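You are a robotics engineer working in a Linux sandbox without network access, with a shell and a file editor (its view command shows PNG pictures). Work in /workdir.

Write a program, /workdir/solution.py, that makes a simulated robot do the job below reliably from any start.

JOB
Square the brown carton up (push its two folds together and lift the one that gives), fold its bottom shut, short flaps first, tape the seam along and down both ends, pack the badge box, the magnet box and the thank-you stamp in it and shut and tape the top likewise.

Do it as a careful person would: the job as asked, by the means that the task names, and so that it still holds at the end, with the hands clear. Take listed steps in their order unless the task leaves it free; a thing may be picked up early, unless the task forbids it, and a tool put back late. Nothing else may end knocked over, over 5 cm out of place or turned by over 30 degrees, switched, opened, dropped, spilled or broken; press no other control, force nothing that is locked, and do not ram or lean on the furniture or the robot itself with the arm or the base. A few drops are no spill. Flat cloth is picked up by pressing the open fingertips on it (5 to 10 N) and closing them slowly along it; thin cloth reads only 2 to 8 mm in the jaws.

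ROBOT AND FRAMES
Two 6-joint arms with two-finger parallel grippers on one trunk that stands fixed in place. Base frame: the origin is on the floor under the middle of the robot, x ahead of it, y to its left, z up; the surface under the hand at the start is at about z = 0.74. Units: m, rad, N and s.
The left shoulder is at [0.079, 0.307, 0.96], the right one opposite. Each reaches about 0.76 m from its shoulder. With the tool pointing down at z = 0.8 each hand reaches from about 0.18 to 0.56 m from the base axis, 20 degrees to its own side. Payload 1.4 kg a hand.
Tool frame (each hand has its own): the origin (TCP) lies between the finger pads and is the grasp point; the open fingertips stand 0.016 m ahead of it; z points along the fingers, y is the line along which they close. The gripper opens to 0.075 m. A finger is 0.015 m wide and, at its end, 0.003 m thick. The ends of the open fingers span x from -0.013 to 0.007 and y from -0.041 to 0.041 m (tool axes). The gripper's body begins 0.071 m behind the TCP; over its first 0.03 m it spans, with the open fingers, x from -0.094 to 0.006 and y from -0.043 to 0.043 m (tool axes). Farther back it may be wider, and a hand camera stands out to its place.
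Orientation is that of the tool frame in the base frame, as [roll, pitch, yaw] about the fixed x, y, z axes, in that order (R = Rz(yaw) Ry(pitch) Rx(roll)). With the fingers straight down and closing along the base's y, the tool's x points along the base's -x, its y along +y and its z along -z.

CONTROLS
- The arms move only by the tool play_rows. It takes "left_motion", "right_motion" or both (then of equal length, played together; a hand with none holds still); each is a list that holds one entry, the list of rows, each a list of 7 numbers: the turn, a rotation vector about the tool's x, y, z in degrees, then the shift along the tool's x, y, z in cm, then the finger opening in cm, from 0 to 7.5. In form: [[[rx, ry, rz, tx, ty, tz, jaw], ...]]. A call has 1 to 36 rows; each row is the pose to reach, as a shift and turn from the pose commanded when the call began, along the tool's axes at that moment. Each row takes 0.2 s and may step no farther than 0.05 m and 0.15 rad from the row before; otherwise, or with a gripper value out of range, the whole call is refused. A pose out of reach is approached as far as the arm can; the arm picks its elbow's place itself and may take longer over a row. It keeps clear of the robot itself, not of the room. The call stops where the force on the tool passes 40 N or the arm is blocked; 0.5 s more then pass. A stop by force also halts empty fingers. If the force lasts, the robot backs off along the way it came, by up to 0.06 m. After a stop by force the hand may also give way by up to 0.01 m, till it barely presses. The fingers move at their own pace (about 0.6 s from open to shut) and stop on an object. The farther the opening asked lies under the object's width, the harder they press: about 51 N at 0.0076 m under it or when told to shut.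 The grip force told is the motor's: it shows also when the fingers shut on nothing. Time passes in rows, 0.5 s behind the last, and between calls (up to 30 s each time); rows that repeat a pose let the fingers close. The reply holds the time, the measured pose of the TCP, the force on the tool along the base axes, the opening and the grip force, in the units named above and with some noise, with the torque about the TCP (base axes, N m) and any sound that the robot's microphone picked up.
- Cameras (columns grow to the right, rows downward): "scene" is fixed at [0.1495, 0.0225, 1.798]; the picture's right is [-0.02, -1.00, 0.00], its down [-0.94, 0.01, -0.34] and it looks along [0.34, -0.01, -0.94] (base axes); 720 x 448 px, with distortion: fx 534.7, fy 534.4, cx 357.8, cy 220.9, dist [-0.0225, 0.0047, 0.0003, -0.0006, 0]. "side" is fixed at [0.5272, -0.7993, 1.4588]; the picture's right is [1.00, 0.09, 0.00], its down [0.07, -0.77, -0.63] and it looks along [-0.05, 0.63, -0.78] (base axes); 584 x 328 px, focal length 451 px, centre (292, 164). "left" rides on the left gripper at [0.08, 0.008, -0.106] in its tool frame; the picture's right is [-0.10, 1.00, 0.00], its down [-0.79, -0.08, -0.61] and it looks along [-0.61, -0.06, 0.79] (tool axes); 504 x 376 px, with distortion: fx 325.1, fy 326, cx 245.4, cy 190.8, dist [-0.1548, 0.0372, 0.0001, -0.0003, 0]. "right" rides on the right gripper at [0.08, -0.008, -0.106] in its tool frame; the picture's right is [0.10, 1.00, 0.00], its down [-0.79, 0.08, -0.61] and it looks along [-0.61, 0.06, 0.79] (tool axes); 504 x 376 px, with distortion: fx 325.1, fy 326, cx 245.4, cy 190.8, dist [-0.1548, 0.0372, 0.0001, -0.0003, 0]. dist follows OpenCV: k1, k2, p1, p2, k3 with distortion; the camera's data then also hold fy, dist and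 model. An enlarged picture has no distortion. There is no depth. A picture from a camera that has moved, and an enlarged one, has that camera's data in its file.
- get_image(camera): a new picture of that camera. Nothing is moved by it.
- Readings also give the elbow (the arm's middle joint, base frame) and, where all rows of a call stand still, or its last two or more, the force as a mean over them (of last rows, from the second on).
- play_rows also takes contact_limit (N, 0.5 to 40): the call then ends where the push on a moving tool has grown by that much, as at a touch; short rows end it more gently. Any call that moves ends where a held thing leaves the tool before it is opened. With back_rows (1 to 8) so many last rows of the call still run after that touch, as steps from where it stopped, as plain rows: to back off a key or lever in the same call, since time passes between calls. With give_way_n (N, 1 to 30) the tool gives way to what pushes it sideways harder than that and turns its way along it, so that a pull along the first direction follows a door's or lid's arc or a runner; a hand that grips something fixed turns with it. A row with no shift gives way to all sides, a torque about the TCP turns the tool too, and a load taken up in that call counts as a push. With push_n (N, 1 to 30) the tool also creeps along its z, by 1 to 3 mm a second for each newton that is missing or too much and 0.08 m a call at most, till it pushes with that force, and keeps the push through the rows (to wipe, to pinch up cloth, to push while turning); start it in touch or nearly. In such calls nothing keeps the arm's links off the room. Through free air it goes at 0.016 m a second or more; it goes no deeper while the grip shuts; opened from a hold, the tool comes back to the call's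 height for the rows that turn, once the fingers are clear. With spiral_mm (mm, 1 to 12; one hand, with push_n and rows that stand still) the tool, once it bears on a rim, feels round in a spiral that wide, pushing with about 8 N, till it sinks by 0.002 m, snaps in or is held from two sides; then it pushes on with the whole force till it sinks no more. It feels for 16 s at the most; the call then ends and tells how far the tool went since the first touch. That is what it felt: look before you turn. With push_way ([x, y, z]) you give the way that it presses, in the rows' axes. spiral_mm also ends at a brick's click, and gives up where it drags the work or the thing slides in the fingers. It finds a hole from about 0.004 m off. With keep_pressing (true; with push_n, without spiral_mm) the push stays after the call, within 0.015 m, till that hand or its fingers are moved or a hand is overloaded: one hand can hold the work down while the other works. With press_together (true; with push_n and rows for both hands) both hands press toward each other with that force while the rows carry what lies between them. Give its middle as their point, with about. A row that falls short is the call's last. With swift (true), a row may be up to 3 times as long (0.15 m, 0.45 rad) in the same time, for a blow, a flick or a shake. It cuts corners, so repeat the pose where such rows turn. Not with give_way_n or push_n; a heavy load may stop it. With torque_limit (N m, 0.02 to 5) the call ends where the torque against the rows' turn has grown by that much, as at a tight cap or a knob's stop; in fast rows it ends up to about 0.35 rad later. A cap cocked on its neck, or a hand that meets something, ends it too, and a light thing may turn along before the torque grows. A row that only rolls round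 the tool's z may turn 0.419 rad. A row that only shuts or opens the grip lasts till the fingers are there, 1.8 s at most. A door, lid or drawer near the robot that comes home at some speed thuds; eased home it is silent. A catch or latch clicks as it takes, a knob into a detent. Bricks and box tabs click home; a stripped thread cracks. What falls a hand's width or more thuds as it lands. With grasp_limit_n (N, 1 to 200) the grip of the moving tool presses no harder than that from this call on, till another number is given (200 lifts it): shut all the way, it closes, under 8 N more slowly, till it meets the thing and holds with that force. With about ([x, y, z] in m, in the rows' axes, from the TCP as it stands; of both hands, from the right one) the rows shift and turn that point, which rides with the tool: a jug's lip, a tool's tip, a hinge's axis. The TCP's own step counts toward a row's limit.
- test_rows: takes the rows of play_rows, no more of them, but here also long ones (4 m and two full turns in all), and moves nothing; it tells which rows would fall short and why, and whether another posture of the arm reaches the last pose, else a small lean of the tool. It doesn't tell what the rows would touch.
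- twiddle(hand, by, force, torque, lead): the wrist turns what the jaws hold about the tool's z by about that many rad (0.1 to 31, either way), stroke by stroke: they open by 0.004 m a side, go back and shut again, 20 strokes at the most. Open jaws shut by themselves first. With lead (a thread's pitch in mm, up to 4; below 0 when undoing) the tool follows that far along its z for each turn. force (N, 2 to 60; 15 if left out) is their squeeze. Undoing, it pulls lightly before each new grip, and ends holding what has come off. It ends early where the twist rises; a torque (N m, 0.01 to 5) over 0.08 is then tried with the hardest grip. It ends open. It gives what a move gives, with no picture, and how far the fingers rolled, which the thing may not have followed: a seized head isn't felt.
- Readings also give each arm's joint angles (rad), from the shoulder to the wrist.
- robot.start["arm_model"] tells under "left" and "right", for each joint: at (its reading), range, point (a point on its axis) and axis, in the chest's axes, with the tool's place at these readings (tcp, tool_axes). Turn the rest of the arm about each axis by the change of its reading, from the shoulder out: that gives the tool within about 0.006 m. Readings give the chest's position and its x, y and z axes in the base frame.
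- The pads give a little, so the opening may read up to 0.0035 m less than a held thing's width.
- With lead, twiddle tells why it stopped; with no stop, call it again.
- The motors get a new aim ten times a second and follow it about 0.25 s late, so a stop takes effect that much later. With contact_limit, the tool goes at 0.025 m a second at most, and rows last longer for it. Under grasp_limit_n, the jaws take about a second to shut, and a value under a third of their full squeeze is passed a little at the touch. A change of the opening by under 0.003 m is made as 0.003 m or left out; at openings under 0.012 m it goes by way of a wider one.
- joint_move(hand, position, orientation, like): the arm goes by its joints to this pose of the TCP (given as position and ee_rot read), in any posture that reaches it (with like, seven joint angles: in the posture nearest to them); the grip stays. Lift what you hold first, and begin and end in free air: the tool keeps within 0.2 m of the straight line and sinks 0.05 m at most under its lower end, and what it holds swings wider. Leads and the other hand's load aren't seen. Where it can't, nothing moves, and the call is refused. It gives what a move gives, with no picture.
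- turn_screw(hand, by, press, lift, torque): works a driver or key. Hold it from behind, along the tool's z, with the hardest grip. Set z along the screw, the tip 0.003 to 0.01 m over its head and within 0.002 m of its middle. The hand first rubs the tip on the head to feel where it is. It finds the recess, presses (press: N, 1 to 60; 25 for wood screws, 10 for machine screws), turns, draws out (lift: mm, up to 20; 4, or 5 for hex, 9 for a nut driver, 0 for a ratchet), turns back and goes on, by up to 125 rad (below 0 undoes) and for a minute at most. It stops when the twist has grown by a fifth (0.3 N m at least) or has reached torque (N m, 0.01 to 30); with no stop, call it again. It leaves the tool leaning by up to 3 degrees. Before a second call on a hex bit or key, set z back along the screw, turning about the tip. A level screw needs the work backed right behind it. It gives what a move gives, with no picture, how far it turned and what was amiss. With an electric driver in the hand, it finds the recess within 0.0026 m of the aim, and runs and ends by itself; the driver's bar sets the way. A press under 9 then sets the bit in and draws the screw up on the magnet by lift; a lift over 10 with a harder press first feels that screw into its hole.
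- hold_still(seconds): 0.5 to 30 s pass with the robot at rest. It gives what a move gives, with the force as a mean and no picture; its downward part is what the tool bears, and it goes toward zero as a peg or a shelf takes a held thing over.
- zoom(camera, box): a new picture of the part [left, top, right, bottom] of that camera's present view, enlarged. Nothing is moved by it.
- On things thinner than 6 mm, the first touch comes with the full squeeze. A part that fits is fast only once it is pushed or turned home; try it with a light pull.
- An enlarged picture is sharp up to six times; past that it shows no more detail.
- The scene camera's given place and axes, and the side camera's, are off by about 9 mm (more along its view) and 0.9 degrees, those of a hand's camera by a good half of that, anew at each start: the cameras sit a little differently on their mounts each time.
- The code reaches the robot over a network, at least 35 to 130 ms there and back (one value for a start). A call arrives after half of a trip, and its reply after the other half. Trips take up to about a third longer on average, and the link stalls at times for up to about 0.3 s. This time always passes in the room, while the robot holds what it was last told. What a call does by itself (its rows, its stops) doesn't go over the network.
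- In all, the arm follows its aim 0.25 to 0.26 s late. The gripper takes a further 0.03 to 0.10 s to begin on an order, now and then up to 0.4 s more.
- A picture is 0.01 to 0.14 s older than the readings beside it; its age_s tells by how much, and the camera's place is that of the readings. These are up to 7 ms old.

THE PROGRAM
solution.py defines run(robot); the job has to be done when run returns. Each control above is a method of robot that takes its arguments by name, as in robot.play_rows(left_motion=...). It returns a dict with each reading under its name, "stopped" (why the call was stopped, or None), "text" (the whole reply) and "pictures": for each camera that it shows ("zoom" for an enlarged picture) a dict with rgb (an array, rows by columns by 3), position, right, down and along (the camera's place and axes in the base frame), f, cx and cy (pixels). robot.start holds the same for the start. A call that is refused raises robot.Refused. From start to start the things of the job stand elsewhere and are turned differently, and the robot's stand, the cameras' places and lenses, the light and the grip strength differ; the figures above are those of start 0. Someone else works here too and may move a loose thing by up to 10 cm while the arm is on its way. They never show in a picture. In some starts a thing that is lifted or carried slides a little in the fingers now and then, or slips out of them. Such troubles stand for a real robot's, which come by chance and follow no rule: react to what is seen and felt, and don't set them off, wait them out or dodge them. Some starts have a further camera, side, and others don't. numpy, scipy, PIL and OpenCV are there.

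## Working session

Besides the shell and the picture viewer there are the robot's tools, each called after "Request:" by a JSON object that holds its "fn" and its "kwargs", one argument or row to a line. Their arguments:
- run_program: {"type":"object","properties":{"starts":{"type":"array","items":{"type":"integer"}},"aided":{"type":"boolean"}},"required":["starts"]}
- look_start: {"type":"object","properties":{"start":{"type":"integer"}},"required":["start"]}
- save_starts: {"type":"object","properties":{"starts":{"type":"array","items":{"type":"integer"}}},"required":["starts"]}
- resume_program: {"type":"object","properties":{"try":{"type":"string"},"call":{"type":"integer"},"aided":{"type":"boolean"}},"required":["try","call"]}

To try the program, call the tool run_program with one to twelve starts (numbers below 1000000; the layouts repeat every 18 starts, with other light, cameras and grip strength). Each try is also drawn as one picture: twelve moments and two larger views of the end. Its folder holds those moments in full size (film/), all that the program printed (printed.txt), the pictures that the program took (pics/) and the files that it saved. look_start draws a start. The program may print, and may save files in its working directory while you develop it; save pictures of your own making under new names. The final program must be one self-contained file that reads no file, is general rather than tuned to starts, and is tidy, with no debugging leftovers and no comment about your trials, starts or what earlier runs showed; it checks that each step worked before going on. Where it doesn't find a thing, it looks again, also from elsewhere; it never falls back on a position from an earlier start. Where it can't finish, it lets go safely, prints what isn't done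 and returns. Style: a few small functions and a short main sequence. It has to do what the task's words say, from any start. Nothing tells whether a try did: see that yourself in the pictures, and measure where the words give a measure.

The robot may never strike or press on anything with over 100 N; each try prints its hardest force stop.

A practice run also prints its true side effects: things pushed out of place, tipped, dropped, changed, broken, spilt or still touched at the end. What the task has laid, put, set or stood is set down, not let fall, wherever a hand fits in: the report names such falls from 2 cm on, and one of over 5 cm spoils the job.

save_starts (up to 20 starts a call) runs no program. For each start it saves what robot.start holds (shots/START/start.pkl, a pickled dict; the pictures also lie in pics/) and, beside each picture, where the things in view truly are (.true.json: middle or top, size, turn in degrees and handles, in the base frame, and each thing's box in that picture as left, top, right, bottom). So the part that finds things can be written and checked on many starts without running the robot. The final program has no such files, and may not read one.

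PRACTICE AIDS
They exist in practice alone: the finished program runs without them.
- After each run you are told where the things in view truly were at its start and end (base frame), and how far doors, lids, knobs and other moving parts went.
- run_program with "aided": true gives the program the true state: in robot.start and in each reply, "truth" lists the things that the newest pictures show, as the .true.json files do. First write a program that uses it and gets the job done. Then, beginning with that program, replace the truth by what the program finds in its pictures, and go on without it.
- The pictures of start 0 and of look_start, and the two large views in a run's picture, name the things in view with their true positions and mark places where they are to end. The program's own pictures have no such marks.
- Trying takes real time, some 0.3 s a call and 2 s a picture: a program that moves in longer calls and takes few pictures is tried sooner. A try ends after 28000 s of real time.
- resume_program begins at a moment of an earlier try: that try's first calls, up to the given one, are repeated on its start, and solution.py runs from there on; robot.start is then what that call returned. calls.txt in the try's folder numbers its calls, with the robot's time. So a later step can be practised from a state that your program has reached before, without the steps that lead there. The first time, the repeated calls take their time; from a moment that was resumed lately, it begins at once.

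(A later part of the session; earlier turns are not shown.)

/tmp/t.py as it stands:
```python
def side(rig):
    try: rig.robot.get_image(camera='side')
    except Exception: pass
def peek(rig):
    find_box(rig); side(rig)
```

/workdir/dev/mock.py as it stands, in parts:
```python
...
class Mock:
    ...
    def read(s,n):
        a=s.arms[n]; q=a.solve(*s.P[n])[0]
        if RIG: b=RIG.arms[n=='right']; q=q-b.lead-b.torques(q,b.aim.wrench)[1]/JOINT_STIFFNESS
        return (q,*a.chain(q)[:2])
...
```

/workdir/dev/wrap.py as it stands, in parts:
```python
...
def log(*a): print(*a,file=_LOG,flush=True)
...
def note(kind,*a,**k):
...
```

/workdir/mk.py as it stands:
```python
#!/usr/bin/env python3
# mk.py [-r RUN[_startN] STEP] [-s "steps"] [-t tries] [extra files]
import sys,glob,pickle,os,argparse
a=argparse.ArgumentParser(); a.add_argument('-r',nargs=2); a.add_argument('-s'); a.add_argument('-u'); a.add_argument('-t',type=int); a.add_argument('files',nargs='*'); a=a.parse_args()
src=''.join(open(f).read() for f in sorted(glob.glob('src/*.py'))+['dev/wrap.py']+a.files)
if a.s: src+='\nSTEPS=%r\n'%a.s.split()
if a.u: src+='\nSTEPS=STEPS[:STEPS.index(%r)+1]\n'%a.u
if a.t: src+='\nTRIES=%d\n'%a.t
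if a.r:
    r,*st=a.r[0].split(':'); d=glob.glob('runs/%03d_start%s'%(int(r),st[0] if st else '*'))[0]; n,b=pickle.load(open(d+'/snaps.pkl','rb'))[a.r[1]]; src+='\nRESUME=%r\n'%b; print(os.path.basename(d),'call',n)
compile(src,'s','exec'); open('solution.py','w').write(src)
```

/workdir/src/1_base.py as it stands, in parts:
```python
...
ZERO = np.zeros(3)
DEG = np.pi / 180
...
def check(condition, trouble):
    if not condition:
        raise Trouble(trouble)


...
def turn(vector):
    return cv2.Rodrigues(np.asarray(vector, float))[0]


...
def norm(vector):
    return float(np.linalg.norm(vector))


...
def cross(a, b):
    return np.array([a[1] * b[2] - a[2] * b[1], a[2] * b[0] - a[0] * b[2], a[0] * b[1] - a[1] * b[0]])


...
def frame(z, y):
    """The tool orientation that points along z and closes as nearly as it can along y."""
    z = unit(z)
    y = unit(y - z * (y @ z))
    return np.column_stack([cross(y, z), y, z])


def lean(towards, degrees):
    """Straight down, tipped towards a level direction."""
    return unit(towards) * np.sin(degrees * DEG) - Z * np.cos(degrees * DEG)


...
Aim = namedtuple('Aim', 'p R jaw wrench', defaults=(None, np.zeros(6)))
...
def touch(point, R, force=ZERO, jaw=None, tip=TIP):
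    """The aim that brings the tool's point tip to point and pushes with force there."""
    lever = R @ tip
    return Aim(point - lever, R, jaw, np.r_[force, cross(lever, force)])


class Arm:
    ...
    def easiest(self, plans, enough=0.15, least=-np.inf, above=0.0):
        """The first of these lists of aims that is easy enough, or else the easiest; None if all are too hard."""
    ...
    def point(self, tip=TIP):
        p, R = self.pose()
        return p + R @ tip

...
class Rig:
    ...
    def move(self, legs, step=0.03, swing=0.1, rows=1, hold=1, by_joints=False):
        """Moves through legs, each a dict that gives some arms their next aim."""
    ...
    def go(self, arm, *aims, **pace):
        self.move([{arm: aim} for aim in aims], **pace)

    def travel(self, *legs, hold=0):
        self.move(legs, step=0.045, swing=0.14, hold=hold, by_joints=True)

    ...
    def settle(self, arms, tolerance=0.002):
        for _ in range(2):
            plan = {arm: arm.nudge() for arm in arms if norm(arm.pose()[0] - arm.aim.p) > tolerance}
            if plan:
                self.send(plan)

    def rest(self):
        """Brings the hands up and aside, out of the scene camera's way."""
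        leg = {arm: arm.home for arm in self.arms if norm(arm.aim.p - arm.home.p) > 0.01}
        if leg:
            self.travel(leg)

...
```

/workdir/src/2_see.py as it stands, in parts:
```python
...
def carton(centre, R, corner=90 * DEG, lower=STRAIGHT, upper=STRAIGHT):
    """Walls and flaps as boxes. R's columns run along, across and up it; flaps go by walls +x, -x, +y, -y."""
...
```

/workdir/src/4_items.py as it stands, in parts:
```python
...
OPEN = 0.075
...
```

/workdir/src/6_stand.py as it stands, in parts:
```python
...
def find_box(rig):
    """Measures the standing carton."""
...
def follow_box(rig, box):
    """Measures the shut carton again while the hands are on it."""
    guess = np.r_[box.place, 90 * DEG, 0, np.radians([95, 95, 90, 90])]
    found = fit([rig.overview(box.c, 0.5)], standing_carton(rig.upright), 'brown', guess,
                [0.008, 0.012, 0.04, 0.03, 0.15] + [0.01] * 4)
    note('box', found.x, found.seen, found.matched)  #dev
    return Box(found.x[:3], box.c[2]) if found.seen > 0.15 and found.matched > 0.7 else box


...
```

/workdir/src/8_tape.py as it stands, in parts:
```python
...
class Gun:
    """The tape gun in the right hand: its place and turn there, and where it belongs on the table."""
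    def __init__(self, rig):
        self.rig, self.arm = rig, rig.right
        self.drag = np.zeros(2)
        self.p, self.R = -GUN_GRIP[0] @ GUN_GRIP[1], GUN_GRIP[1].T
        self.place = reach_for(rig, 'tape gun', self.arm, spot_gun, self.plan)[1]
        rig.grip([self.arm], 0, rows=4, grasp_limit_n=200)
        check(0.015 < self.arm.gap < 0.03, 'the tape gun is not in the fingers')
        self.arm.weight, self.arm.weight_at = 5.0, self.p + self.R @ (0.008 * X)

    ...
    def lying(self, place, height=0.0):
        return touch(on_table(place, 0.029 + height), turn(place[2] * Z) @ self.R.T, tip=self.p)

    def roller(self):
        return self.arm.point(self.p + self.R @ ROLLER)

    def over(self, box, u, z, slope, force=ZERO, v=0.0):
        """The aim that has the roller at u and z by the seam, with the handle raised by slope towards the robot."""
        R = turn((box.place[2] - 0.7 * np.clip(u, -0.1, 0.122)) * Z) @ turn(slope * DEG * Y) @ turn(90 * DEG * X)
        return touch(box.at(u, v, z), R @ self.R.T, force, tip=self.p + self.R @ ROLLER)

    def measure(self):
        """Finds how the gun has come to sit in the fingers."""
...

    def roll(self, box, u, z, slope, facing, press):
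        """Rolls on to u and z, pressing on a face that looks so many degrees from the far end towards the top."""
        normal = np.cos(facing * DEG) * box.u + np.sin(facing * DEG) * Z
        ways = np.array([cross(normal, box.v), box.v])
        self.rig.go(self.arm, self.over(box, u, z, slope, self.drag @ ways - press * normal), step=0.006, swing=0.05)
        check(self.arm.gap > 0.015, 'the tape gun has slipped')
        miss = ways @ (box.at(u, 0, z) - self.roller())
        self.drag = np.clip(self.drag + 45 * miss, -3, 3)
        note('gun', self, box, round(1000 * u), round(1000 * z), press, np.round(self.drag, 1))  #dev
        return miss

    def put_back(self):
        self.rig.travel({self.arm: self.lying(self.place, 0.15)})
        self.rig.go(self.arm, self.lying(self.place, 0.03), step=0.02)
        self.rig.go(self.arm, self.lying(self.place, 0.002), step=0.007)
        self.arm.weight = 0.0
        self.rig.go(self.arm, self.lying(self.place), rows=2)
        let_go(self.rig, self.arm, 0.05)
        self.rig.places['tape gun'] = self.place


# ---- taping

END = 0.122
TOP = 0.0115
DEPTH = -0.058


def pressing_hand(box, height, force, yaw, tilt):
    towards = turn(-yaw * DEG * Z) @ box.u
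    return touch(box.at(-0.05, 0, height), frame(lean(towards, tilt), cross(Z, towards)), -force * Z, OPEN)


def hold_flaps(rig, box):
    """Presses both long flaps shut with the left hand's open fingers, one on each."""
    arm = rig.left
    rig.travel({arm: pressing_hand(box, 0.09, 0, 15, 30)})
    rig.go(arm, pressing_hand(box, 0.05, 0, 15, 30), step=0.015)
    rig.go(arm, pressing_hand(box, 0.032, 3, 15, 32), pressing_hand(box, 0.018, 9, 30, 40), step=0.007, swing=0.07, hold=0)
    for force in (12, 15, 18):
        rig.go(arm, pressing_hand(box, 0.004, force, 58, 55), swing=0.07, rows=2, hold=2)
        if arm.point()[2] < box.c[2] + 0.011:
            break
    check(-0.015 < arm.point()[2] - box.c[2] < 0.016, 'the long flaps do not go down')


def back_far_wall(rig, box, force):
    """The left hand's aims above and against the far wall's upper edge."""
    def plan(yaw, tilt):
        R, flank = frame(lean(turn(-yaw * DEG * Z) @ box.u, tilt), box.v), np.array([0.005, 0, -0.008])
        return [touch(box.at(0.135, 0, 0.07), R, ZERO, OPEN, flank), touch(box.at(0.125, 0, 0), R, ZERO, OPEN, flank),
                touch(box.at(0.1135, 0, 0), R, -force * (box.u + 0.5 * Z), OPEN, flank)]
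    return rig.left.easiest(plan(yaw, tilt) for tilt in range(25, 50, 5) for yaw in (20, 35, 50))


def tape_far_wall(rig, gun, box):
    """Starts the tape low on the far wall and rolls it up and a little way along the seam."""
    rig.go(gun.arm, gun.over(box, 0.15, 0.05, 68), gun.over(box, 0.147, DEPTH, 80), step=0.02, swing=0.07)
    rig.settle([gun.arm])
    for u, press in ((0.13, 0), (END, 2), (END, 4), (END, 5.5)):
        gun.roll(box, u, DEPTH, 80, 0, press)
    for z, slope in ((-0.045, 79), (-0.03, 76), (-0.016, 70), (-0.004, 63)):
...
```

```bash
cd /workdir && cat > tl.sh <<'E'
# tape log: merges heard sounds into gun lines
n=$(ls runs | cut -d_ -f1 | sort -n | tail -1)
for d in runs/${n}_start${1:-*}; do echo $d; awk '/ roll \|/{h=""; if(match($0,/heard.*/)) h=substr($0,RSTART+6); if(match($0,/stopped.*/)) h=h substr($0,RSTART); match($0,/C\[.*T[-0-9\/?]*/); c=substr($0,RSTART,RLENGTH); sub(/ el.* az/," az",c); sub(/ W.*T/," T",c); n=$1; next} /^  gun/{sub(/in hand.*roller /,""); print n,$0,c,h; next} /pic |rest|set_down|bring_to|crease_long|put_back|let_go/{next} {print}' $d/log.txt | cut -c1-200; done
E
chmod +x tl.sh; ./tl.sh
```

```text
runs/066_start5
== fold_long_flaps #203 324s C[356 -62 866] el-90 az20 W88 B97/96/0/-5 T0/0/0/1
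  box [355 -65] [20 88 -1 95 95 1 -6] 0.68 0.92 true C[356 -62 866] el-90 az20 W88 B97/96/0/-5 T0/0/0/1
  hang C[354 -65 888] el-88 az21 W88 B97/96/0/-9 T0/0/0/1
  box [355 -62] [16 89 -1 95 95 0 -6] 0.76 0.94 true C[356 -59 866] el-90 az16 W89 B97/96/0/-5 T0/0/0/1
  long 18 0.35 22 60
  long 40 0.3 33 51
  long 51 0.4 47 51
  long 65 0.47 70 51
  long 88 0.39 89 51
  box [357 -67] [16 87 0 95 95 44 -5] 0.85 0.97 true C[358 -63 866] el-90 az16 W87 B97/96/46/-5 T0/0/0/2
  long 18 0.35 24 59
  long 42 0.3 32 52
  long 50 0.45 47 49
  long 65 0.49 70 49
  long 88 0.42 89 49
== tape #234 379s C[358 -63 866] el-90 az16 W87 B97/96/46/46 T0/0/1/1
#237 386s reach_for |r[455 -691 835] e[-12 13 -3]1d F[-2 2 0] g75 C[358 -63 866] el-90 az16 W87 B97/96/46/46 T0/0/1/1
  item tape gun [546 -664] err [-4 -3] 1
#239 389s reach_for |r[500 -681 761] e[-14 13 5]0d F[-1 1 1] g75 C[358 -63 866] el-90 az16 W87 B97/96/46/46 T0/0/1/1
#240 390s __init__ |r[504 -686 764] e[-10 8 8]2d F[1 -2 5] g22 C[358 -63 866] el-90 az16 W87 B97/96/46/46 T0/0/1/1
#241 393s lay_tape |r[483 -660 890] e[-30 34 -16]1d F[3 -4 -4] g22 C[358 -63 866] el-90 az16 W87 B97/96/46/46 T0/0/1/1
  box [358 -65] [16 88 1 95 95 43 46] 0.84 0.97 true C[358 -63 866] el-90 az16 W87 B97/96/46/46 T0/0/1/1
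#244 401s lay_tape |r[352 -145 1160] e[-2 -1 -1]0d F[-2 0 -5] g22 C[358 -63 866] el-90 az16 W87 B97/96/46/46 T0/0/1/1
#245 405s hold_flaps |l[317 -58 1009] e[7 20 2]4d F[0 8 -2] g75 |r[353 -146 1160] e[-1 -2 -1]2d F[-4 -5 -7] g22 C[358 -63 866] el-90 az16 W87 B97/96/46/46 T0/0/1/1 the left forearm leant on something,
#246 406s hold_flaps |l[313 -77 963] e[3 1 -4]2d F[2 -4 2] g75 |r[353 -145 1161] e[-1 0 0]2d F[-3 0 -7] g22 C[358 -63 866] el-90 az16 W87 B97/96/46/47 T0/0/1/1 the left forearm leant on something, up 
#247 409s hold_flaps |l[304 -82 933] e[-5 -3 -2]2d F[-1 -3 10] g75 |r[353 -145 1161] e[-1 0 0]2d F[-2 1 -7] g22 C[358 -61 866] el-90 az16 W87 B97/96/81/78 T0/0/3/0
#248 411s hold_flaps |l[307 -80 926] e[-3 -1 5]1d F[-1 -2 13] g75 |r[353 -144 1161] e[-1 0 0]2d F[-2 1 -5] g22 C[358 -61 866] el-90 az16 W87 B97/96/90/90 T0/0/3/0
  held [10.5  2.1 -5.1  0.4  1.3  0.7] 0.65 0.94
  box [357 -63] [16 88 3 95 95 90 90] 0.62 1.0 true C[358 -61 866] el-90 az16 W87 B97/96/90/90 T0/0/3/0
#251 416s tape_far_wall |l[307 -80 926] e[-3 -1 5]1d F[-1 -2 12] g75 |r[493 -13 1060] e[-1 0 6]1d F[-2 1 -4] g22 C[358 -61 866] el-90 az16 W87 B97/96/90/90 T0/0/3/0
#252 417s tape_far_wall |l[307 -80 926] e[-2 -1 5]1d F[0 -1 13] g75 |r[492 -10 1057] e[-2 2 3]1d F[-5 0 -5] g22 C[358 -61 866] el-90 az16 W87 B97/96/90/90 T0/0/3/0
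#253 418s tape_far_wall |l[307 -80 926] e[-2 -1 5]1d F[2 -1 12] g75 |r[495 -14 1053] e[1 -1 -1]1d F[4 0 -4] g22 C[358 -61 866] el-90 az16 W87 B97/96/90/90 T0/0/3/0
#254   gun 130 -58 0 [0.2 0.1] true [126 0 -62] read [130 -1 -61] al 81 C[358 -61 866] az16 T0/0/3/0 
#255   gun 122 -58 2 [0.4 0.1] true [125 0 -64] read [130 -1 -63] al 80 C[358 -61 866] az16 T0/0/3/0 
#256   gun 122 -58 4 [0.6 0.1] true [126 0 -63] read [128 0 -63] al 80 C[358 -61 866] az16 T0/0/3/0 
#257   gun 122 -58 5.5 [0.8 0. ] true [125 1 -65] read [103 2 -64] al 85 C[331 -67 866] az17 T0/0/2/0 
#258   gun 122 -45 5.5 [ 1.1 -0.1] true [125 0 -51] read [103 3 -51] al 84 C[331 -67 866] az17 T0/0/2/0 
#259   gun 122 -30 5.5 [ 1.4 -0.2] true [126 -1 -37] read [103 3 -36] al 81 C[331 -67 866] az17 T0/0/2/0 rip
#260   gun 122 -16 5.5 [ 1.5 -0.4] true [126 -2 -20] read [104 3 -19] al 75 C[331 -67 866] az17 T0/0/2/0 rip
#261   gun 122 -4 5.5 [ 1.7 -0.6] true [126 2 -10] read [104 5 -8] al 68 C[331 -67 866] az17 T0/0/2/0 
#262   gun 120 6 3 [ 1.7 -0.8] true [127 -2 -7] read [103 3 -4] al 63 C[331 -67 866] az17 T0/0/2/0 
#263   gun 115 10 3 [ 1.5 -0.5] true [128 -10 -12] read [102 -5 -9] al 59 C[331 -67 866] az17 T0/0/2/0 
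#264   gun 103 12 6.5 [1.5 0.3] true [125 -19 -21] read [103 -18 -16] al 57 C[331 -69 866] az17 T0/0/1/1 
#265   gun 90 12 6.5 [1.2 1. ] true [125 -21 -21] read [82 -16 -16] al 58 C[312 -74 866] az17 T0/0/1/1 
#266   gun 77 12 6.5 [0.8 1.7] true [125 -20 -21] read [69 -14 -17] al 58 C[299 -77 866] az17 T0/0/1/1 
#267   gun 62 12 6.5 [1.  2.6] true [125 -25 -18] read [65 -20 -14] al 56 C[297 -78 866] az17 T0/0/1/1 
#268 440s lay_tape |l[303 -72 933] e[-7 7 -12]2d F[-4 2 -2] g75 |r[334 -61 1085] e[8 -4 -15]4d F[8 0 1] g22 C[291 -80 866] el-90 az16 W88 B97/96/81/83 T0/0/1/0
#269 442s lay_tape |l[279 34 973] e[2 -2 7]2d F[1 -1 0] g75 |r[330 -61 1085] e[4 -4 -15]5d F[5 0 -1] g22 C[282 -83 866] el-90 az14 W89 B97/96/73/53 T0/0/1/0
  box [371 -60] [15 90 2 95 95 90 90] 0.17 0.72 true C[282 -83 866] el-90 az14 W89 B97/96/73/53 T0/0/1/0
#271   gun 47 12 7.5 [0.7 3. ] true [132 -9 -14] read [42 -11 -9] al 52 C[282 -83 866] az14 T0/0/1/0 
#272   gun 32 12 7.5 [0.8 3. ] true [128 8 -10] read [33 -12 -5] al 51 C[281 -91 866] az10 T0/0/0/0 
#273   gun 18 12 7.5 [1.2 3. ] true [128 14 -4] read [28 -17 -1] al 48 C[279 -98 866] az6 T0/0/-1/0 
#274   gun 4 12 7.5 [2. 3.] true [129 42 -1] read [19 -19 4] al 47 C[268 -114 868] az-1 T0/0/-1/0 
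#275   gun -11 12 7.5 [3. 3.] true [128 43 3] read [14 -22 10] al 44 C[268 -116 871] az-2 T0/0/-1/0 
#276   gun -25 12 7.5 [3. 3.] true [127 43 9] read [8 -21 20] al 41 C[267 -116 877] az-2 T0/0/-1/0 
#277   gun -40 12 7.5 [3. 3.] true [127 43 17] read [-2 -19 26] al 38 C[266 -116 883] az-2 T0/0/-1/0 
#278   gun -54 12 7.5 [3. 3.] true [125 45 22] read [-11 -16 35] al 34 C[263 -116 890] az-2 T0/0/-1/0 
#279   gun -69 12 7.5 [3. 3.] true [125 44 30] read [-21 -12 43] al 31 C[261 -116 896] az-3 T0/0/-1/0 
#280   gun -84 12 7.5 [3. 3.] true [124 46 40] read [-31 -9 49] al 27 C[259 -116 901] az-3 T0/0/-1/0 
#281   gun -98 12 7.5 [3. 3.] true [119 46 46] read [-43 -4 58] al 24 C[255 -117 908] az-3 T0/0/-1/0 
  box [371 -60] [15 90 0 95 95 90 90] 0.0 0.0 true C[255 -116 908] el-68 az-3 W92 B96/96/59/53 T0/0/-1/0
#283 461s tape_near_wall |l[519 -27 964] e[3 0 -4]0d F[-4 3 -2] g75 |r[191 -111 1102] e[16 -1 9]12d F[10 2 2] g26 C[261 -116 897] el-74 az-3 W92 B96/96/68/53 T0/0/-1/0
#284 463s tape_near_wall |l[485 -34 885] e[-10 -1 -13]3d F[4 -2 0] g75 |r[190 -111 1102] e[16 -1 9]12d F[11 1 3] g26 C[261 -116 897] el-74 az-3 W92 B96/96/68/53 T0/0/-1/0
#285   gun -108 12 5 [3. 3.] true [111 21 54] read [-57 -8 54] al 22 C[258 -116 903] az-3 T0/0/-1/0 
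#286   gun -120 8 1.5 [3. 3.] true [106 20 61] read [-68 0 65] al 17 C[254 -115 912] az-2 T0/0/-1/0 
#287   gun -130 0 0 [3.  2.9] true [104 21 68] read [-72 1 71] al 11 C[251 -115 916] az-2 T0/0/-1/0 
#288   gun -127 -12 0 [3. 3.] true [106 21 64] read [-65 0 63] al 10 C[253 -116 912] az-3 T0/0/-1/0 
#289   gun -122 -14 2 [3. 3.] true [108 22 60] read [-60 -2 56] al 10 C[256 -116 908] az-3 T0/0/-1/0 
#290 472s tape_near_wall |l[461 -39 879] e[-33 -6 -19]7d F[3 -2 1] g75 |r[159 -122 1077] e[23 0 20]22d F[4 3 -2] g24 C[257 -117 906] el-69 az-3 W92 B96/96/69/53 T0/0/-1/0
#291   gun -122 -20 6 [3. 3.] true [110 20 59] read [-48 -5 64] al 10 C[258 -117 906] az-3 T0/0/-1/0 
#292   gun -122 -32 6 [3. 3.] true [111 21 57] read [-44 -7 59] al 8 C[259 -117 902] az-3 T0/0/-1/0 
#293   gun -122 -45 6 [3. 3.] true [110 20 53] read [-40 -8 52] al 7 C[260 -117 900] az-3 T0/0/-1/0 
#294   gun -122 -58 6 [3. 3.] true [113 20 50] read [-36 -10 45] al 5 C[262 -117 896] az-3 T0/0/-1/0 
#295   gun -122 -58 6 [3. 3.] true [113 20 50] read [-36 -10 44] al 5 C[262 -117 896] az-3 T0/0/-1/0 
#296   gun -122 -58 5 [3. 3.] true [120 19 31] read [-21 -15 14] al 19 C[267 -117 876] az-3 T0/0/-1/0 
#297   gun -122 -58 5 [3. 3.] true [121 18 23] read [-17 -13 2] al 28 C[269 -116 868] az-2 T0/0/-1/0 
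#298   gun -122 -58 5 [3. 3.] true [123 23 19] read [-12 -4 -1] al 34 C[269 -116 866] az-2 T0/0/-1/0 
#299   gun -122 -58 5 [3.  2.8] true [126 32 12] read [-8 3 -5] al 40 C[269 -116 866] az-2 T0/0/-1/0 
#300   gun -122 -58 5 [3.  2.4] true [129 41 2] read [-2 11 -11] al 46 C[269 -116 866] az-2 T0/0/-1/0 
#301 489s tape_near_wall |l[496 -28 896] e[-10 2 -2]3d F[-2 2 0] g75 |r[264 -80 1085] e[37 9 25]26d F[10 5 -1] g23 C[268 -118 868] el-89 az-3 W92 B96/96/61/53 T0/0/-1/1
#302 491s tape_near_wall |l[516 -33 976] e[0 -5 8]2d F[-5 3 -1] g75 |r[178 -104 1173] e[14 7 22]17d F[5 4 -1] g24 C[248 -119 922] el-59 az-3 W92 B96/96/60/53 T0/0/-1/1
== peek #309 507s C[300 -163 866] el-90 az-3 W91 B96/95/53/48 T0/0/-1/1
  box [354 -154] [58 96 0 95 95 91 90] 0.16 0.82 true C[300 -163 866] el-90 az-26 W91 B96/95/53/48 T0/0/0/1
  TROUBLE peek the carton does not stand as it should
#312 512s back_off C[300 -163 866] el-90 az-26 W91 B96/95/53/48 T0/0/0/1
#313 513s back_off |l[291 382 1073] e[4 2 -3]0d F[-1 -1 -2] g75 |r[290 -381 1074] e[3 -1 -2]1d F[-3 0 -2] g75 C[300 -163 866] el-90 az-26 W91 B96/95/53/48 T0/0/0/1
#314 514s back_off |l[281 377 1044] e[-5 -2 -32]3d F[2 1 2] g75 |r[287 -379 1072] e[0 1 -3]1d F[-1 0 -2] g75 C[300 -163 866] el-90 az-26 W91 B96/95/53/48 T0/0/0/1
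#315 515s back_off |r[282 -378 1043] e[-4 1 -32]3d F[1 0 2] g75 C[300 -163 866] el-90 az-26 W91 B96/95/53/48 T0/0/0/1
== FAILED peek
```

```bash
cd /workdir && python3 - <<'E'
def sub(f,a,b):
    s=open(f).read(); assert a in s,(f,a); open(f,'w').write(s.replace(a,b,1))
sub('src/6_stand.py',"guess = np.r_[box.place, 90","guess = np.r_[box.c[:2], box.place[2], 90")
sub('src/6_stand.py',"found.seen > 0.15 and found.matched > 0.7","found.seen > 0.22 and found.matched > 0.8")
s=open('src/8_tape.py').read()
a=s.index('    def roll(self'); b=s.index('    def put_back')
s=s[:a]+s[b:s.index('# ---- taping')].replace("        self.drag = np.zeros(2)\n","")+'''# ---- taping

# The roller's way round the carton. Along the seam, above the rim, the gun's slope, where the face looks, the force.
WAY = np.array([(0.122, -0.06, 80, 0, 5), (0.122, -0.03, 76, 0, 5), (0.122, -0.012, 68, 0, 5), (0.122, 0, 61, 0, 2.5),
                (0.119, 0.008, 57, 45, 2), (0.11, 0.0115, 54, 90, 4.5), (0.1, 0.0115, 53, 90, 7), (0.06, 0.0115, 53, 90, 7),
                (0, 0.0115, 48, 90, 7.5), (-0.098, 0.0115, 47, 90, 7.5), (-0.11, 0.0115, 46, 90, 3.5),
                (-0.123, 0.009, 44, 125, 1), (-0.128, -0.002, 43, 170, 0), (-0.122, -0.012, 42, 180, 3),
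                (-0.122, -0.02, 42, 180, 6), (-0.122, -0.06, 42, 180, 6)])
MARKS = np.r_[0, np.cumsum(np.linalg.norm(np.diff(WAY[:, :2], axis=0), axis=1))]


def way_at(distance):
    return np.array([np.interp(distance, MARKS, column) for column in WAY.T])


def pressing_hand(box, u, v, z, force, yaw, tilt):
    towards = turn(-yaw * DEG * Z) @ box.u
    return touch(box.at(u, v, z), frame(lean(towards, tilt), cross(Z, towards)), -force * Z, OPEN)


def hold_flaps(rig, box):
    """Presses both long flaps shut with the left hand's open fingers, one on each."""
    arm, hand = rig.left, partial(pressing_hand, box, -0.05, 0)
    rig.travel({arm: hand(0.09, 0, 15, 30)})
    rig.go(arm, hand(0.05, 0, 15, 30), step=0.015)
    rig.go(arm, hand(0.032, 3, 15, 32), hand(0.018, 9, 30, 40), step=0.007, swing=0.07, hold=0)
    for force in (14, 17, 20):
        rig.go(arm, hand(0.006, force, 58, 55), swing=0.07, rows=2, hold=2)
        if arm.point()[2] < box.c[2] + 0.014:
            break
    check(-0.012 < arm.point()[2] - box.c[2] < 0.02, 'the long flaps do not go down')


def hold_rim(rig, box):
    """Moves the left hand off the seam, to press on the left edge."""
    rig.go(rig.left, pressing_hand(box, -0.05, 0, 0.03, 0, 58, 55), rows=2, hold=0)
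    rig.go(rig.left, pressing_hand(box, -0.03, 0.085, 0.03, 0, 85, 50), pressing_hand(box, 0, 0.066, 0.016, 0, 85, 50), hold=0)
    rig.go(rig.left, pressing_hand(box, 0, 0.066, 0.004, 10, 85, 50), rows=3)


def hook_far_wall(rig, box):
    """Moves the left hand's open fingers behind the far wall's upper edge."""
    def plan(yaw, tilt):
        R, flank = frame(lean(turn(-yaw * DEG * Z) @ box.u, tilt), box.v), np.array([0.005, 0, -0.008])
        return [touch(box.at(u, 0, z), R, -force * (box.u + 0.5 * Z), OPEN, flank)
                for u, z, force in ((0.135, 0.06, 0), (0.128, 0, 0), (0.115, 0, 0.5))]

    above, *down = rig.left.easiest(plan(yaw, tilt) for tilt in range(25, 50, 5) for yaw in (20, 35, 50))
    rig.go(rig.left, pressing_hand(box, 0.03, 0.085, 0.06, 0, 85, 50), rows=2, hold=0)
    rig.travel({rig.left: above})
    rig.go(rig.left, *down, step=0.015)


class Taping:
    """Guides the gun's roller along its way, following it by feel."""

    def __init__(self, rig, gun, box):
        self.rig, self.gun, self.box = rig, gun, box
        self.done, self.drag, self.brace = 0.0, np.zeros(2), None

    def press(self, distance, share=1.0, slope=None, off=0.0):
        """Aims the roller at a place on its way; the left hand pushes back against its force on a wall."""
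        rig, box = self.rig, self.box
        u, z, usual, facing, force = way_at(distance)
        normal = np.cos(facing * DEG) * box.u + np.sin(facing * DEG) * Z
        ways = np.array([cross(normal, box.v), box.v])
        push = self.drag @ ways - share * force * normal
        aim = self.gun.over(box, u + off * normal @ box.u, z, slope or usual, push)
        hand, against = self.brace
        rig.move([{rig.right: aim, rig.left: hand._replace(wrench=hand.wrench + np.r_[against * abs(push @ box.u), ZERO])}],
                 step=0.006, swing=0.05, rows=2)
        check(rig.right.gap > 0.015, 'the tape gun has slipped')
        miss = box.at(u, 0, z) - self.gun.roller()
        if share * force > 4 and facing % 90 == 0:
            box.c = box.c - 0.6 * (miss @ normal) * normal
        self.drag = np.clip(self.drag + [60, 45] * (ways @ miss), [-1.5, -2.5], [4.5, 2.5])
        note('gun', self.gun, box, round(1000 * u), round(1000 * z), round(share * force, 1), np.round(self.drag, 1))  #dev

    def roll(self, mark):
        for _ in range(int((MARKS[mark] - self.done) / 0.006) + 4):
            self.press(min(self.done + 0.014, MARKS[mark]))
            near, at = self.done + np.arange(-0.01, 0.04, 0.001), self.gun.roller() - self.box.c
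            self.done = near[np.argmin(np.linalg.norm(way_at(near)[:2].T - [at @ self.box.u, at[2]], axis=1))]
            if self.done > MARKS[mark] - 0.004:
                return
        self.done = MARKS[mark]

    def start(self):
        """Sets the tape on the far wall."""
        rig, gun, box = self.rig, self.gun, self.box
        self.brace = rig.left.aim, 0.6 * box.u
        rig.go(gun.arm, gun.over(box, 0.15, 0.05, 68), gun.over(box, 0.147, WAY[0, 1], 80), step=0.02, swing=0.07)
        rig.settle([gun.arm])
        for share, off in ((0, 0.01), (0.4, 0), (1, 0)):
            self.press(0, share, off=off)
        self.drag[0] = 1.5

    def cut(self):
        """Tips the gun until the blade cuts, and takes it away."""
        rig, gun, box = self.rig, self.gun, self.box
        rig.heard.clear()
        for slope in (50, 58, 64, 70, 76):
            self.press(MARKS[-1], 0.85, slope)
            if 'snap' in ' '.join(rig.heard):
                break
        rig.move([{rig.left: Aim(rig.left.aim.p + 0.012 * box.u, rig.left.aim.R),
                   gun.arm: gun.over(box, -0.14, -0.055, slope)}], step=0.006, rows=3, hold=0)
        rig.move([{rig.left: Aim(rig.left.aim.p + 0.06 * Z, rig.left.aim.R),
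                   gun.arm: gun.over(box, -0.145, 0.04, 60)}], step=0.02, hold=0)


def lay_tape(rig, gun):
    rig.go(gun.arm, gun.lying(gun.place, 0.03), gun.lying(gun.place, 0.15), step=0.02, hold=0)
    box = find_box(rig)
    hold_flaps(rig, box)
    box = follow_box(rig, box)
    rig.travel({gun.arm: gun.over(box, 0.09, 0.08, 55, v=-0.1)}, hold=2)
    gun.measure()
    taping = Taping(rig, gun, box)
    taping.start()
    taping.roll(7)
    rig.flaps[2:] = 90, 90
    hold_rim(rig, taping.box)
    taping.box, taping.brace = follow_box(rig, taping.box), (rig.left.aim, 0.5 * box.u)
    taping.roll(9)
    taping.box = follow_box(rig, taping.box)
    hook_far_wall(rig, taping.box)
    taping.brace = rig.left.aim, ZERO
    taping.roll(12)
    taping.brace = rig.left.aim, -0.9 * (box.u + 0.5 * Z)
    taping.roll(15)
    taping.cut()
    rig.rest()


def tape(rig):
    gun = Gun(rig)
    try:
        lay_tape(rig, gun)
    finally:
        gun.put_back()
'''
s=s.replace("        self.drag = np.zeros(2)\n        self.p","        self.p")
open('src/8_tape.py','w').write(s)
E
sed -i 's/\/ roll \\|\//\/ press \\|\//' tl.sh; ./mk.py -r 66 tape -s "tape peek" -t 1 /tmp/t.py
```

```text
066_start5 call 234
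```

Request:
{"fn": "resume_program", "kwargs": {
  "try": "066_start5",
  "call": 234,
  "aided": true
}}

```text
start 5: the program ran to its end; ended at 550 s after 102 calls; force stops 0; side effects: none; picture: runs/067_start5/film.png
truly, at the start (base frame, m): badge box middle [0.568, 0.063, 0.755], turned -179.0 degrees; brown carton inside top [0.39, -0.209, 0.818], turned -117.0 degrees; magnet box middle [0.428, 0.013, 0.757], turned 23.0 degrees; thank-you stamp middle [0.595, -0.097, 0.752], turned -149.0 degrees; brown carton back wall middle [0.362, -0.363, 0.751], turned to 178.0 degrees (shut 90.0, open 0.0); brown carton back bottom flap middle [0.283, -0.323, 0.751], turned to 0.0 degrees (shut 90.0, open 0.0); brown carton right wall middle [0.346, -0.395, 0.744], turned to 2.0 degrees (shut 90.0, open 0.0); brown carton right bottom flap middle [0.27, -0.356, 0.744], turned to -0.0 degrees (shut 90.0, open 0.0); brown carton back top flap middle [0.441, -0.403, 0.751], turned to 0.0 degrees (shut 90.0, open 0.0); brown carton right top flap middle [0.421, -0.433, 0.744], turned to -0.0 degrees (shut 90.0, open 0.0); brown carton front bottom flap middle [0.35, -0.189, 0.742], turned to 0.0 degrees (shut 90.0, open 0.0); brown carton left wall middle [0.446, -0.198, 0.748], turned to 2.0 degrees (shut 90.0, open 0.0); brown carton left bottom flap middle [0.37, -0.16, 0.748], turned to 0.0 degrees (shut 90.0, open 0.0); brown carton front top flap middle [0.509, -0.27, 0.742], turned to 0.0 degrees (shut 90.0, open 0.0); brown carton left top flap middle [0.521, -0.237, 0.748], turned to 0.0 degrees (shut 90.0, open 0.0); teal tape gun middle [0.556, -0.662, 0.769], turned 19.0 degrees
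truly, at the end (base frame, m): brown carton middle [0.295, 0.003, 0.866], turned -162.0 degrees; badge box middle [0.388, 0.323, 0.755], turned 180.0 degrees; brown carton inside top [0.319, -0.07, 0.911], turned -162.0 degrees; magnet box middle [0.283, 0.323, 0.757], turned 12.0 degrees; thank-you stamp middle [0.487, 0.32, 0.752], turned -179.0 degrees; brown carton back wall middle [0.341, -0.143, 0.866], turned to 91.0 degrees (shut 90.0, open 0.0); brown carton back bottom flap middle [0.329, -0.107, 0.917], turned to 90.5 degrees (shut 90.0, open 0.0); brown carton right bottom flap middle [0.248, -0.094, 0.909], turned to 95.8 degrees (shut 90.0, open 0.0); brown carton right wall middle [0.212, -0.105, 0.866], turned to 89.0 degrees (shut 90.0, open 0.0); brown carton back top flap middle [0.341, -0.143, 0.778], turned to -0.1 degrees (shut 90.0, open 0.0); brown carton front bottom flap middle [0.307, -0.033, 0.917], turned to 90.6 degrees (shut 90.0, open 0.0); brown carton left bottom flap middle [0.388, -0.046, 0.909], turned to 96.6 degrees (shut 90.0, open 0.0); brown carton right top flap middle [0.212, -0.105, 0.782], turned to 0.0 degrees (shut 90.0, open 0.0); brown carton left wall middle [0.424, -0.035, 0.866], turned to 89.0 degrees (shut 90.0, open 0.0)
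truly, parts that move: brown carton back wall turns from 90 (shut) to 0 (open) degrees: 178 at the start, 91 to 178 on the way, 91 at the end; brown carton back bottom flap turns from 90 (shut) to 0 (open) degrees: 0 at the start, -9.3 to 90.6 on the way, 90.5 at the end; brown carton right wall turns from 90 (shut) to 0 (open) degrees: 2 at the start, 2 to 89 on the way, 89 at the end; brown carton right bottom flap turns from 90 (shut) to 0 (open) degrees: -0 at the start, -0 to 95.9 on the way, 95.8 at the end; brown carton back top flap turns from 90 (shut) to 0 (open) degrees: 0 at the start, -2.2 to 3.2 on the way, -0.1 at the end; brown carton right top flap turns from 90 (shut) to 0 (open) degrees: -0 at the start, -0 to -0 on the way, 0 at the end; brown carton front bottom flap turns from 90 (shut) to 0 (open) degrees: 0 at the start, -0.1 to 90.7 on the way, 90.6 at the end; brown carton left wall turns from 90 (shut) to 0 (open) degrees: 2 at the start, 2 to 89 on the way, 89 at the end
```

```bash
cd /workdir && ./tl.sh
```

```text
runs/067_start5
== tape #234 379s C[358 -63 866] el-90 az16 W87 B97/96/46/46 T0/0/1/1
#237 386s reach_for |r[450 -686 835] e[-16 18 -3]2d F[-1 2 1] g75 C[358 -63 866] el-90 az16 W87 B97/96/46/46 T0/0/1/1
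  item tape gun [546 -664] err [-4 -3] 1
#239 389s reach_for |r[499 -681 758] e[-14 13 2]1d F[-3 2 1] g75 C[358 -63 866] el-90 az16 W87 B97/96/46/46 T0/0/1/1
#240 391s __init__ |r[503 -685 760] e[-10 9 4]2d F[-2 3 0] g22 C[358 -63 866] el-90 az16 W87 B97/96/46/46 T0/0/1/1
#241 393s lay_tape |r[479 -656 879] e[-34 38 -27]1d F[1 -1 -5] g22 C[358 -63 866] el-90 az16 W87 B97/96/46/46 T0/0/1/1
  box [358 -65] [16 88 1 95 95 43 46] 0.84 0.96 true C[358 -63 866] el-90 az16 W87 B97/96/46/46 T0/0/1/1
#244 400s hold_flaps |l[305 -80 1005] e[-5 -1 -1]1d F[-1 2 -1] g75 C[358 -63 866] el-90 az16 W87 B97/96/46/46 T0/0/1/1
#245 402s hold_flaps |l[306 -79 963] e[-4 0 -3]1d F[0 -4 1] g75 C[358 -63 866] el-90 az16 W87 B97/96/46/46 T0/0/1/1
#246 404s hold_flaps |l[301 -85 932] e[-9 -5 -3]2d F[0 -3 9] g75 C[358 -61 866] el-90 az16 W87 B97/96/83/79 T0/0/3/0
#247 407s hold_flaps |l[306 -79 926] e[-3 1 4]1d F[0 -1 14] g75 C[358 -61 866] el-90 az16 W87 B97/96/90/90 T0/0/3/0
  box [357 -63] [16 88 3 95 95 90 90] 0.64 1.0 true C[358 -61 866] el-90 az16 W87 B97/96/90/90 T0/0/3/0
#249 412s lay_tape |l[307 -79 926] e[-3 1 4]1d F[0 -1 15] g75 |r[392 -135 1167] e[0 0 2]1d F[-3 2 -7] g22 C[358 -61 866] el-90 az16 W87 B97/96/90/90 T0/0/3/0
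  held [ 9.7  2.4 -1.6  0.3  1.4  0.6] 0.62 0.92
#251 416s start |l[307 -79 926] e[-3 1 4]1d F[0 0 15] g75 |r[491 -8 1056] e[-2 1 5]1d F[-4 1 -6] g22 C[358 -61 866] el-90 az16 W87 B97/96/90/90 T0/0/3/0
#252 417s start |l[307 -79 926] e[-3 1 4]1d F[-1 -1 15] g75 |r[493 -8 1057] e[-1 1 6]1d F[-4 0 -6] g22 C[358 -61 866] el-90 az16 W87 B97/96/90/90 T0/0/3/0
#253 418s start |l[307 -78 926] e[-3 1 3]1d F[0 -1 15] g75 |r[495 -8 1048] e[1 1 -2]0d F[-3 0 -4] g22 C[358 -61 866] el-90 az16 W87 B97/96/90/90 T0/0/3/0
#254   gun 122 -60 0.0 [ 0.2 -0. ] true [131 2 -67] read [133 0 -64] al 80 C[358 -61 866] az16 T0/0/3/0 
#255   gun 122 -60 2.0 [0.4 0. ] true [127 1 -66] read [130 0 -63] al 79 C[358 -61 866] az16 T0/0/3/0 
#256   gun 122 -60 5.0 [ 0.8 -0.1] true [125 2 -68] read [118 2 -66] al 83 C[341 -66 866] az16 T0/0/2/0 
#257   gun 122 -46 5.0 [ 1.5 -0.2] true [128 1 -49] read [120 2 -46] al 80 C[341 -66 866] az16 T0/0/2/0 rip
#258   gun 122 -32 5.0 [ 1.7 -0.3] true [127 1 -37] read [121 3 -34] al 78 C[341 -66 866] az16 T0/0/2/0 
#259   gun 122 -20 5.0 [ 1.6 -0.4] true [126 2 -22] read [122 3 -18] al 73 C[341 -66 866] az16 T0/0/2/0 rip
#260   gun 122 -4 3.3 [ 1.2 -0.7] true [127 3 -1] read [121 5 2] al 64 C[341 -66 866] az16 T0/0/2/0 rip
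#261   gun 112 11 3.9 [1.9 0.1] true [126 -20 -8] read [120 -17 -4] al 55 C[341 -66 866] az16 T0/0/2/0 
#262   gun 118 9 2.4 [1.7 0.2] true [121 -3 6] read [115 -1 9] al 57 C[341 -66 866] az16 T0/0/2/0 
#263   gun 102 12 6.4 [2.5 0.4] true [121 -6 7] read [114 -5 11] al 52 C[341 -66 866] az16 T0/0/1/0 rip
#264   gun 100 12 6.9 [3.2 0.6] true [119 -6 6] read [113 -5 11] al 52 C[341 -66 866] az16 T0/0/1/0 
#265   gun 99 12 7.0 [4.  0.8] true [121 -6 7] read [112 -5 11] al 51 C[341 -66 866] az16 T0/0/1/0 
#266   gun 98 12 7.0 [4.5 1.1] true [120 -7 6] read [112 -5 11] al 51 C[341 -66 866] az16 T0/0/1/0 
#267   gun 98 12 7.0 [4.5 1.3] true [120 -7 6] read [112 -5 11] al 51 C[341 -66 866] az16 T0/0/1/0 
#268   gun 97 12 7.0 [4.5 1.4] true [120 -6 7] read [105 -3 12] al 51 C[335 -67 866] az17 T0/0/1/0 
#269   gun 91 12 7.0 [4.5 1.4] true [120 -7 8] read [93 0 11] al 52 C[324 -68 866] az18 T0/0/1/0 
#270   gun 79 12 7.0 [4.5 1.4] true [120 -7 8] read [83 1 11] al 52 C[316 -70 866] az18 T0/0/1/0 
#271   gun 69 12 7.0 [4.5 1.5] true [117 -10 10] read [78 -3 12] al 51 C[315 -71 866] az18 T0/0/1/0 
#272   gun 64 12 7.0 [4.5 1.7] true [117 -12 11] read [76 -5 12] al 50 C[315 -71 866] az18 T0/0/1/0 
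#273   gun 62 12 7.0 [4.5 2. ] true [112 -12 11] read [75 -6 12] al 51 C[315 -71 866] az18 T0/0/1/0 
#274   gun 61 12 7.0 [4.5 2.3] true [112 -12 12] read [75 -6 12] al 50 C[315 -71 866] az18 T0/0/1/0 
#275   gun 60 12 7.0 [4.5 2.5] true [111 -12 13] read [73 -6 12] al 50 C[315 -71 866] az18 T0/0/1/0 
#276   gun 60 12 7.0 [4.5 2.5] true [109 -13 14] read [70 -6 12] al 51 C[315 -71 866] az18 T0/0/1/0 
#277   gun 60 12 7.0 [4.5 2.5] true [104 -14 14] read [66 -7 12] al 52 C[315 -71 866] az18 T0/0/1/0 
#278   gun 60 12 7.0 [4.5 2.5] true [104 -14 14] read [65 -7 12] al 52 C[315 -71 866] az18 T0/0/1/0 
#279   gun 60 12 7.0 [4.5 2.5] true [104 -14 14] read [65 -7 12] al 52 C[315 -71 866] az18 T0/0/1/0 
#280   gun 60 12 7.0 [4.5 2.5] true [102 -13 13] read [65 -7 12] al 52 C[315 -71 866] az18 T0/0/1/0 
#281   gun 60 12 7.0 [4.5 2.5] true [102 -13 13] read [64 -7 12] al 52 C[315 -71 866] az18 T0/0/1/0 
#282 459s hold_rim |l[291 -61 928] e[-7 18 -22]5d F[-4 4 -3] g75 |r[307 -59 1109] e[-6 -2 5]3d F[4 -4 3] g22 C[315 -71 866] el-90 az18 W89 B97/96/90/91 T0/0/1/0 heard:rip
#283 461s hold_rim |l[328 1 930] e[0 3 -6]1d F[-2 1 -1] g75 |r[294 -56 1114] e[-18 1 10]7d F[2 -1 4] g22 C[313 -67 866] el-90 az18 W89 B97/96/90/91 T0/0/4/-1 heard:rip
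#284 462s hold_rim |l[330 -4 925] e[1 -1 0]0d F[0 1 13] g75 |r[294 -56 1114] e[-18 1 10]7d F[3 0 3] g22 C[313 -67 866] el-90 az18 W89 B97/96/90/91 T0/0/4/-1
  box [339 -59] [17 90 5 95 95 90 90] 0.18 0.92 true C[313 -67 866] el-90 az18 W89 B97/96/90/91 T0/0/4/-1
#286   gun 46 12 7.1 [2.3 1.2] true [44 19 14] read [9 29 12] al 58 C[313 -65 866] az18 T0/0/5/-2 rip
#287   gun 7 12 7.4 [0.7 0.1] true [16 17 14] read [-19 24 12] al 52 C[313 -67 866] az18 T0/0/4/-1 
#288   gun -32 12 7.5 [-0.  -0.4] true [-11 8 13] read [-45 12 11] al 49 C[314 -68 866] az18 T0/0/3/0 snap, rip
#289   gun -59 12 7.5 [-0.3 -0.5] true [-28 -1 13] read [-63 2 11] al 47 C[314 -68 866] az18 T0/0/3/0 rip
#290   gun -77 12 7.5 [-0.1 -0.3] true [-37 -7 14] read [-75 -3 11] al 45 C[314 -68 866] az18 T0/0/3/0 rip
#291   gun -89 12 7.5 [ 0.1 -0.1] true [-49 -8 13] read [-85 -4 11] al 45 C[314 -68 866] az18 T0/0/3/0 
#292   gun -98 12 7.5 [0.2 0. ] true [-58 -7 14] read [-95 -4 11] al 45 C[314 -68 866] az18 T0/0/3/0 rip
  box [346 -60] [18 90 2 95 95 90 90] 0.2 1.0 true C[314 -68 866] el-90 az18 W89 B97/96/91/91 T0/0/3/0
#294 477s hook_far_wall |l[355 22 984] e[3 -2 5]2d F[-1 0 -1] g75 |r[146 -115 1090] e[0 1 -2]1d F[2 1 2] g22 C[314 -68 866] el-90 az18 W89 B97/96/91/91 T0/0/3/0
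#295 480s hook_far_wall |l[493 -32 958] e[3 -1 -1]2d F[-4 3 -2] g75 |r[146 -115 1090] e[0 1 -2]1d F[2 0 3] g22 C[314 -68 866] el-90 az18 W89 B97/96/91/91 T0/0/3/0
#296 482s hook_far_wall |l[465 -35 888] e[-5 1 -10]2d F[4 -3 1] g75 |r[146 -115 1090] e[0 1 -2]1d F[1 0 4] g22 C[314 -68 866] el-90 az18 W89 B97/96/91/91 T0/0/3/0
#297   gun -109 12 3.8 [ 0.  -0.1] true [-76 -2 13] read [-112 2 11] al 45 C[314 -68 866] az18 T0/0/3/0 
#298   gun -124 6 0.8 [0.9 0.1] true [-75 -6 15] read [-111 -3 13] al 40 C[314 -69 866] az18 T0/0/2/0 
#299   gun -124 7 0.9 [1.7 0.2] true [-76 -3 14] read [-111 -3 13] al 40 C[314 -69 866] az18 T0/0/2/0 
#300   gun -124 7 0.9 [2.5 0.4] true [-76 -3 14] read [-111 -3 14] al 40 C[314 -69 866] az18 T0/0/2/0 
#301   gun -124 7 0.9 [3.3 0.5] true [-76 -3 14] read [-110 -3 14] al 40 C[314 -69 866] az18 T0/0/2/0 
#302   gun -123 8 0.9 [4.2 0.6] true [-74 -4 15] read [-110 -3 14] al 41 C[314 -69 866] az18 T0/0/2/0 rip
#303   gun -123 8 0.9 [4.5 0.7] true [-76 -4 14] read [-109 -3 14] al 41 C[314 -69 866] az18 T0/0/2/0 
#304   gun -123 9 1.0 [4.5 0.8] true [-77 -4 14] read [-109 -2 14] al 42 C[314 -69 866] az18 T0/0/2/0 
#305   gun -123 9 1.0 [4.5 0.9] true [-77 -4 14] read [-109 -2 14] al 42 C[314 -69 866] az18 T0/0/2/0 
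#306   gun -123 9 1.0 [4.5 1. ] true [-77 -4 14] read [-110 -2 14] al 42 C[314 -69 866] az18 T0/0/2/0 
#307   gun -122 -14 3.9 [4.5 0.9] true [-60 0 14] read [-96 2 12] al 33 C[314 -69 866] az18 T0/0/2/0 rip
#308   gun -126 -5 1.0 [4.5 1. ] true [-60 -5 13] read [-95 -3 13] al 35 C[314 -69 866] az18 T0/0/2/0 
#309   gun -126 3 0.5 [4.5 1.3] true [-66 -8 13] read [-99 -5 14] al 39 C[314 -69 866] az18 T0/0/2/0 
#310   gun -119 10 1.7 [4.5 1. ] true [-81 6 14] read [-114 7 15] al 44 C[314 -69 866] az18 T0/0/2/0 rip
#311   gun -125 5 0.7 [4.5 1. ] true [-75 -1 13] read [-107 0 14] al 41 C[314 -69 866] az18 T0/0/2/0 
#312   gun -121 9 1.4 [4.5 0.8] true [-77 1 14] read [-111 4 14] al 43 C[314 -69 866] az18 T0/0/2/0 
#313   gun -123 8 0.9 [4.5 0.8] true [-78 1 13] read [-110 1 14] al 42 C[314 -69 866] az18 T0/0/2/0 
#314   gun -123 8 0.9 [4.5 0.7] true [-77 1 14] read [-110 1 14] al 41 C[314 -69 866] az18 T0/0/2/0 
#315   gun -123 9 1.0 [4.5 0.6] true [-77 1 14] read [-110 1 15] al 41 C[314 -69 866] az18 T0/0/2/0 
#316   gun -123 8 0.9 [4.5 0.6] true [-77 1 14] read [-110 1 14] al 41 C[314 -69 866] az18 T0/0/2/0 
#317   gun -123 8 0.9 [4.5 0.6] true [-78 0 13] read [-110 0 14] al 41 C[314 -69 866] az18 T0/0/2/0 
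#318   gun -123 8 0.9 [4.5 0.6] true [-78 0 13] read [-110 0 15] al 41 C[314 -69 866] az18 T0/0/2/0 
#319   gun -123 8 0.9 [4.5 0.6] true [-78 0 13] read [-110 0 14] al 41 C[314 -69 866] az18 T0/0/2/0 
#320   gun -122 -60 5.1 [4.5 0.2] true [-18 5 14] read [-96 9 6] al 30 C[314 -69 866] az18 T0/0/2/0 rip
#321   gun -122 -60 5.1 [ 4.5 -0.9] true [14 20 14] read [-99 23 6] al 39 C[314 -69 866] az18 T0/0/2/0 rip
#322   gun -122 -60 5.1 [ 4.5 -2.5] true [26 32 14] read [-107 37 7] al 49 C[314 -69 866] az18 T0/0/2/0 
#323   gun -122 -60 5.1 [ 4.5 -2.5] true [29 38 15] read [-114 42 8] al 58 C[314 -69 866] az18 T0/0/2/0 
#324   gun -122 -60 5.1 [ 4.5 -2.5] true [27 42 15] read [-118 46 11] al 67 C[314 -69 866] az18 T0/0/2/0 
#325 527s cut |l[497 -10 885] e[13 22 -14]5d F[-1 5 -4] g75 |r[293 -58 1120] e[-9 6 60]13d F[-1 -2 8] g22 C[314 -69 866] el-90 az18 W89 B97/96/91/90 T0/0/2/0
#326 529s cut |l[491 -26 962] e[8 7 3]2d F[-3 4 -2] g75 |r[243 -82 1149] e[-4 2 9]3d F[-1 1 -5] g22 C[314 -69 866] el-90 az18 W89 B97/96/91/90 T0/0/2/0
== peek #333 546s C[314 -69 866] el-90 az18 W89 B97/96/91/90 T0/0/2/0
  box [312 -71] [18 89 2 95 95 90 90] 0.58 0.93 true C[314 -69 866] el-90 az18 W89 B97/96/91/90 T0/0/2/0
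== end #336 549s C[314 -69 866] el-90 az18 W89 B97/96/91/90 T0/0/2/0
```

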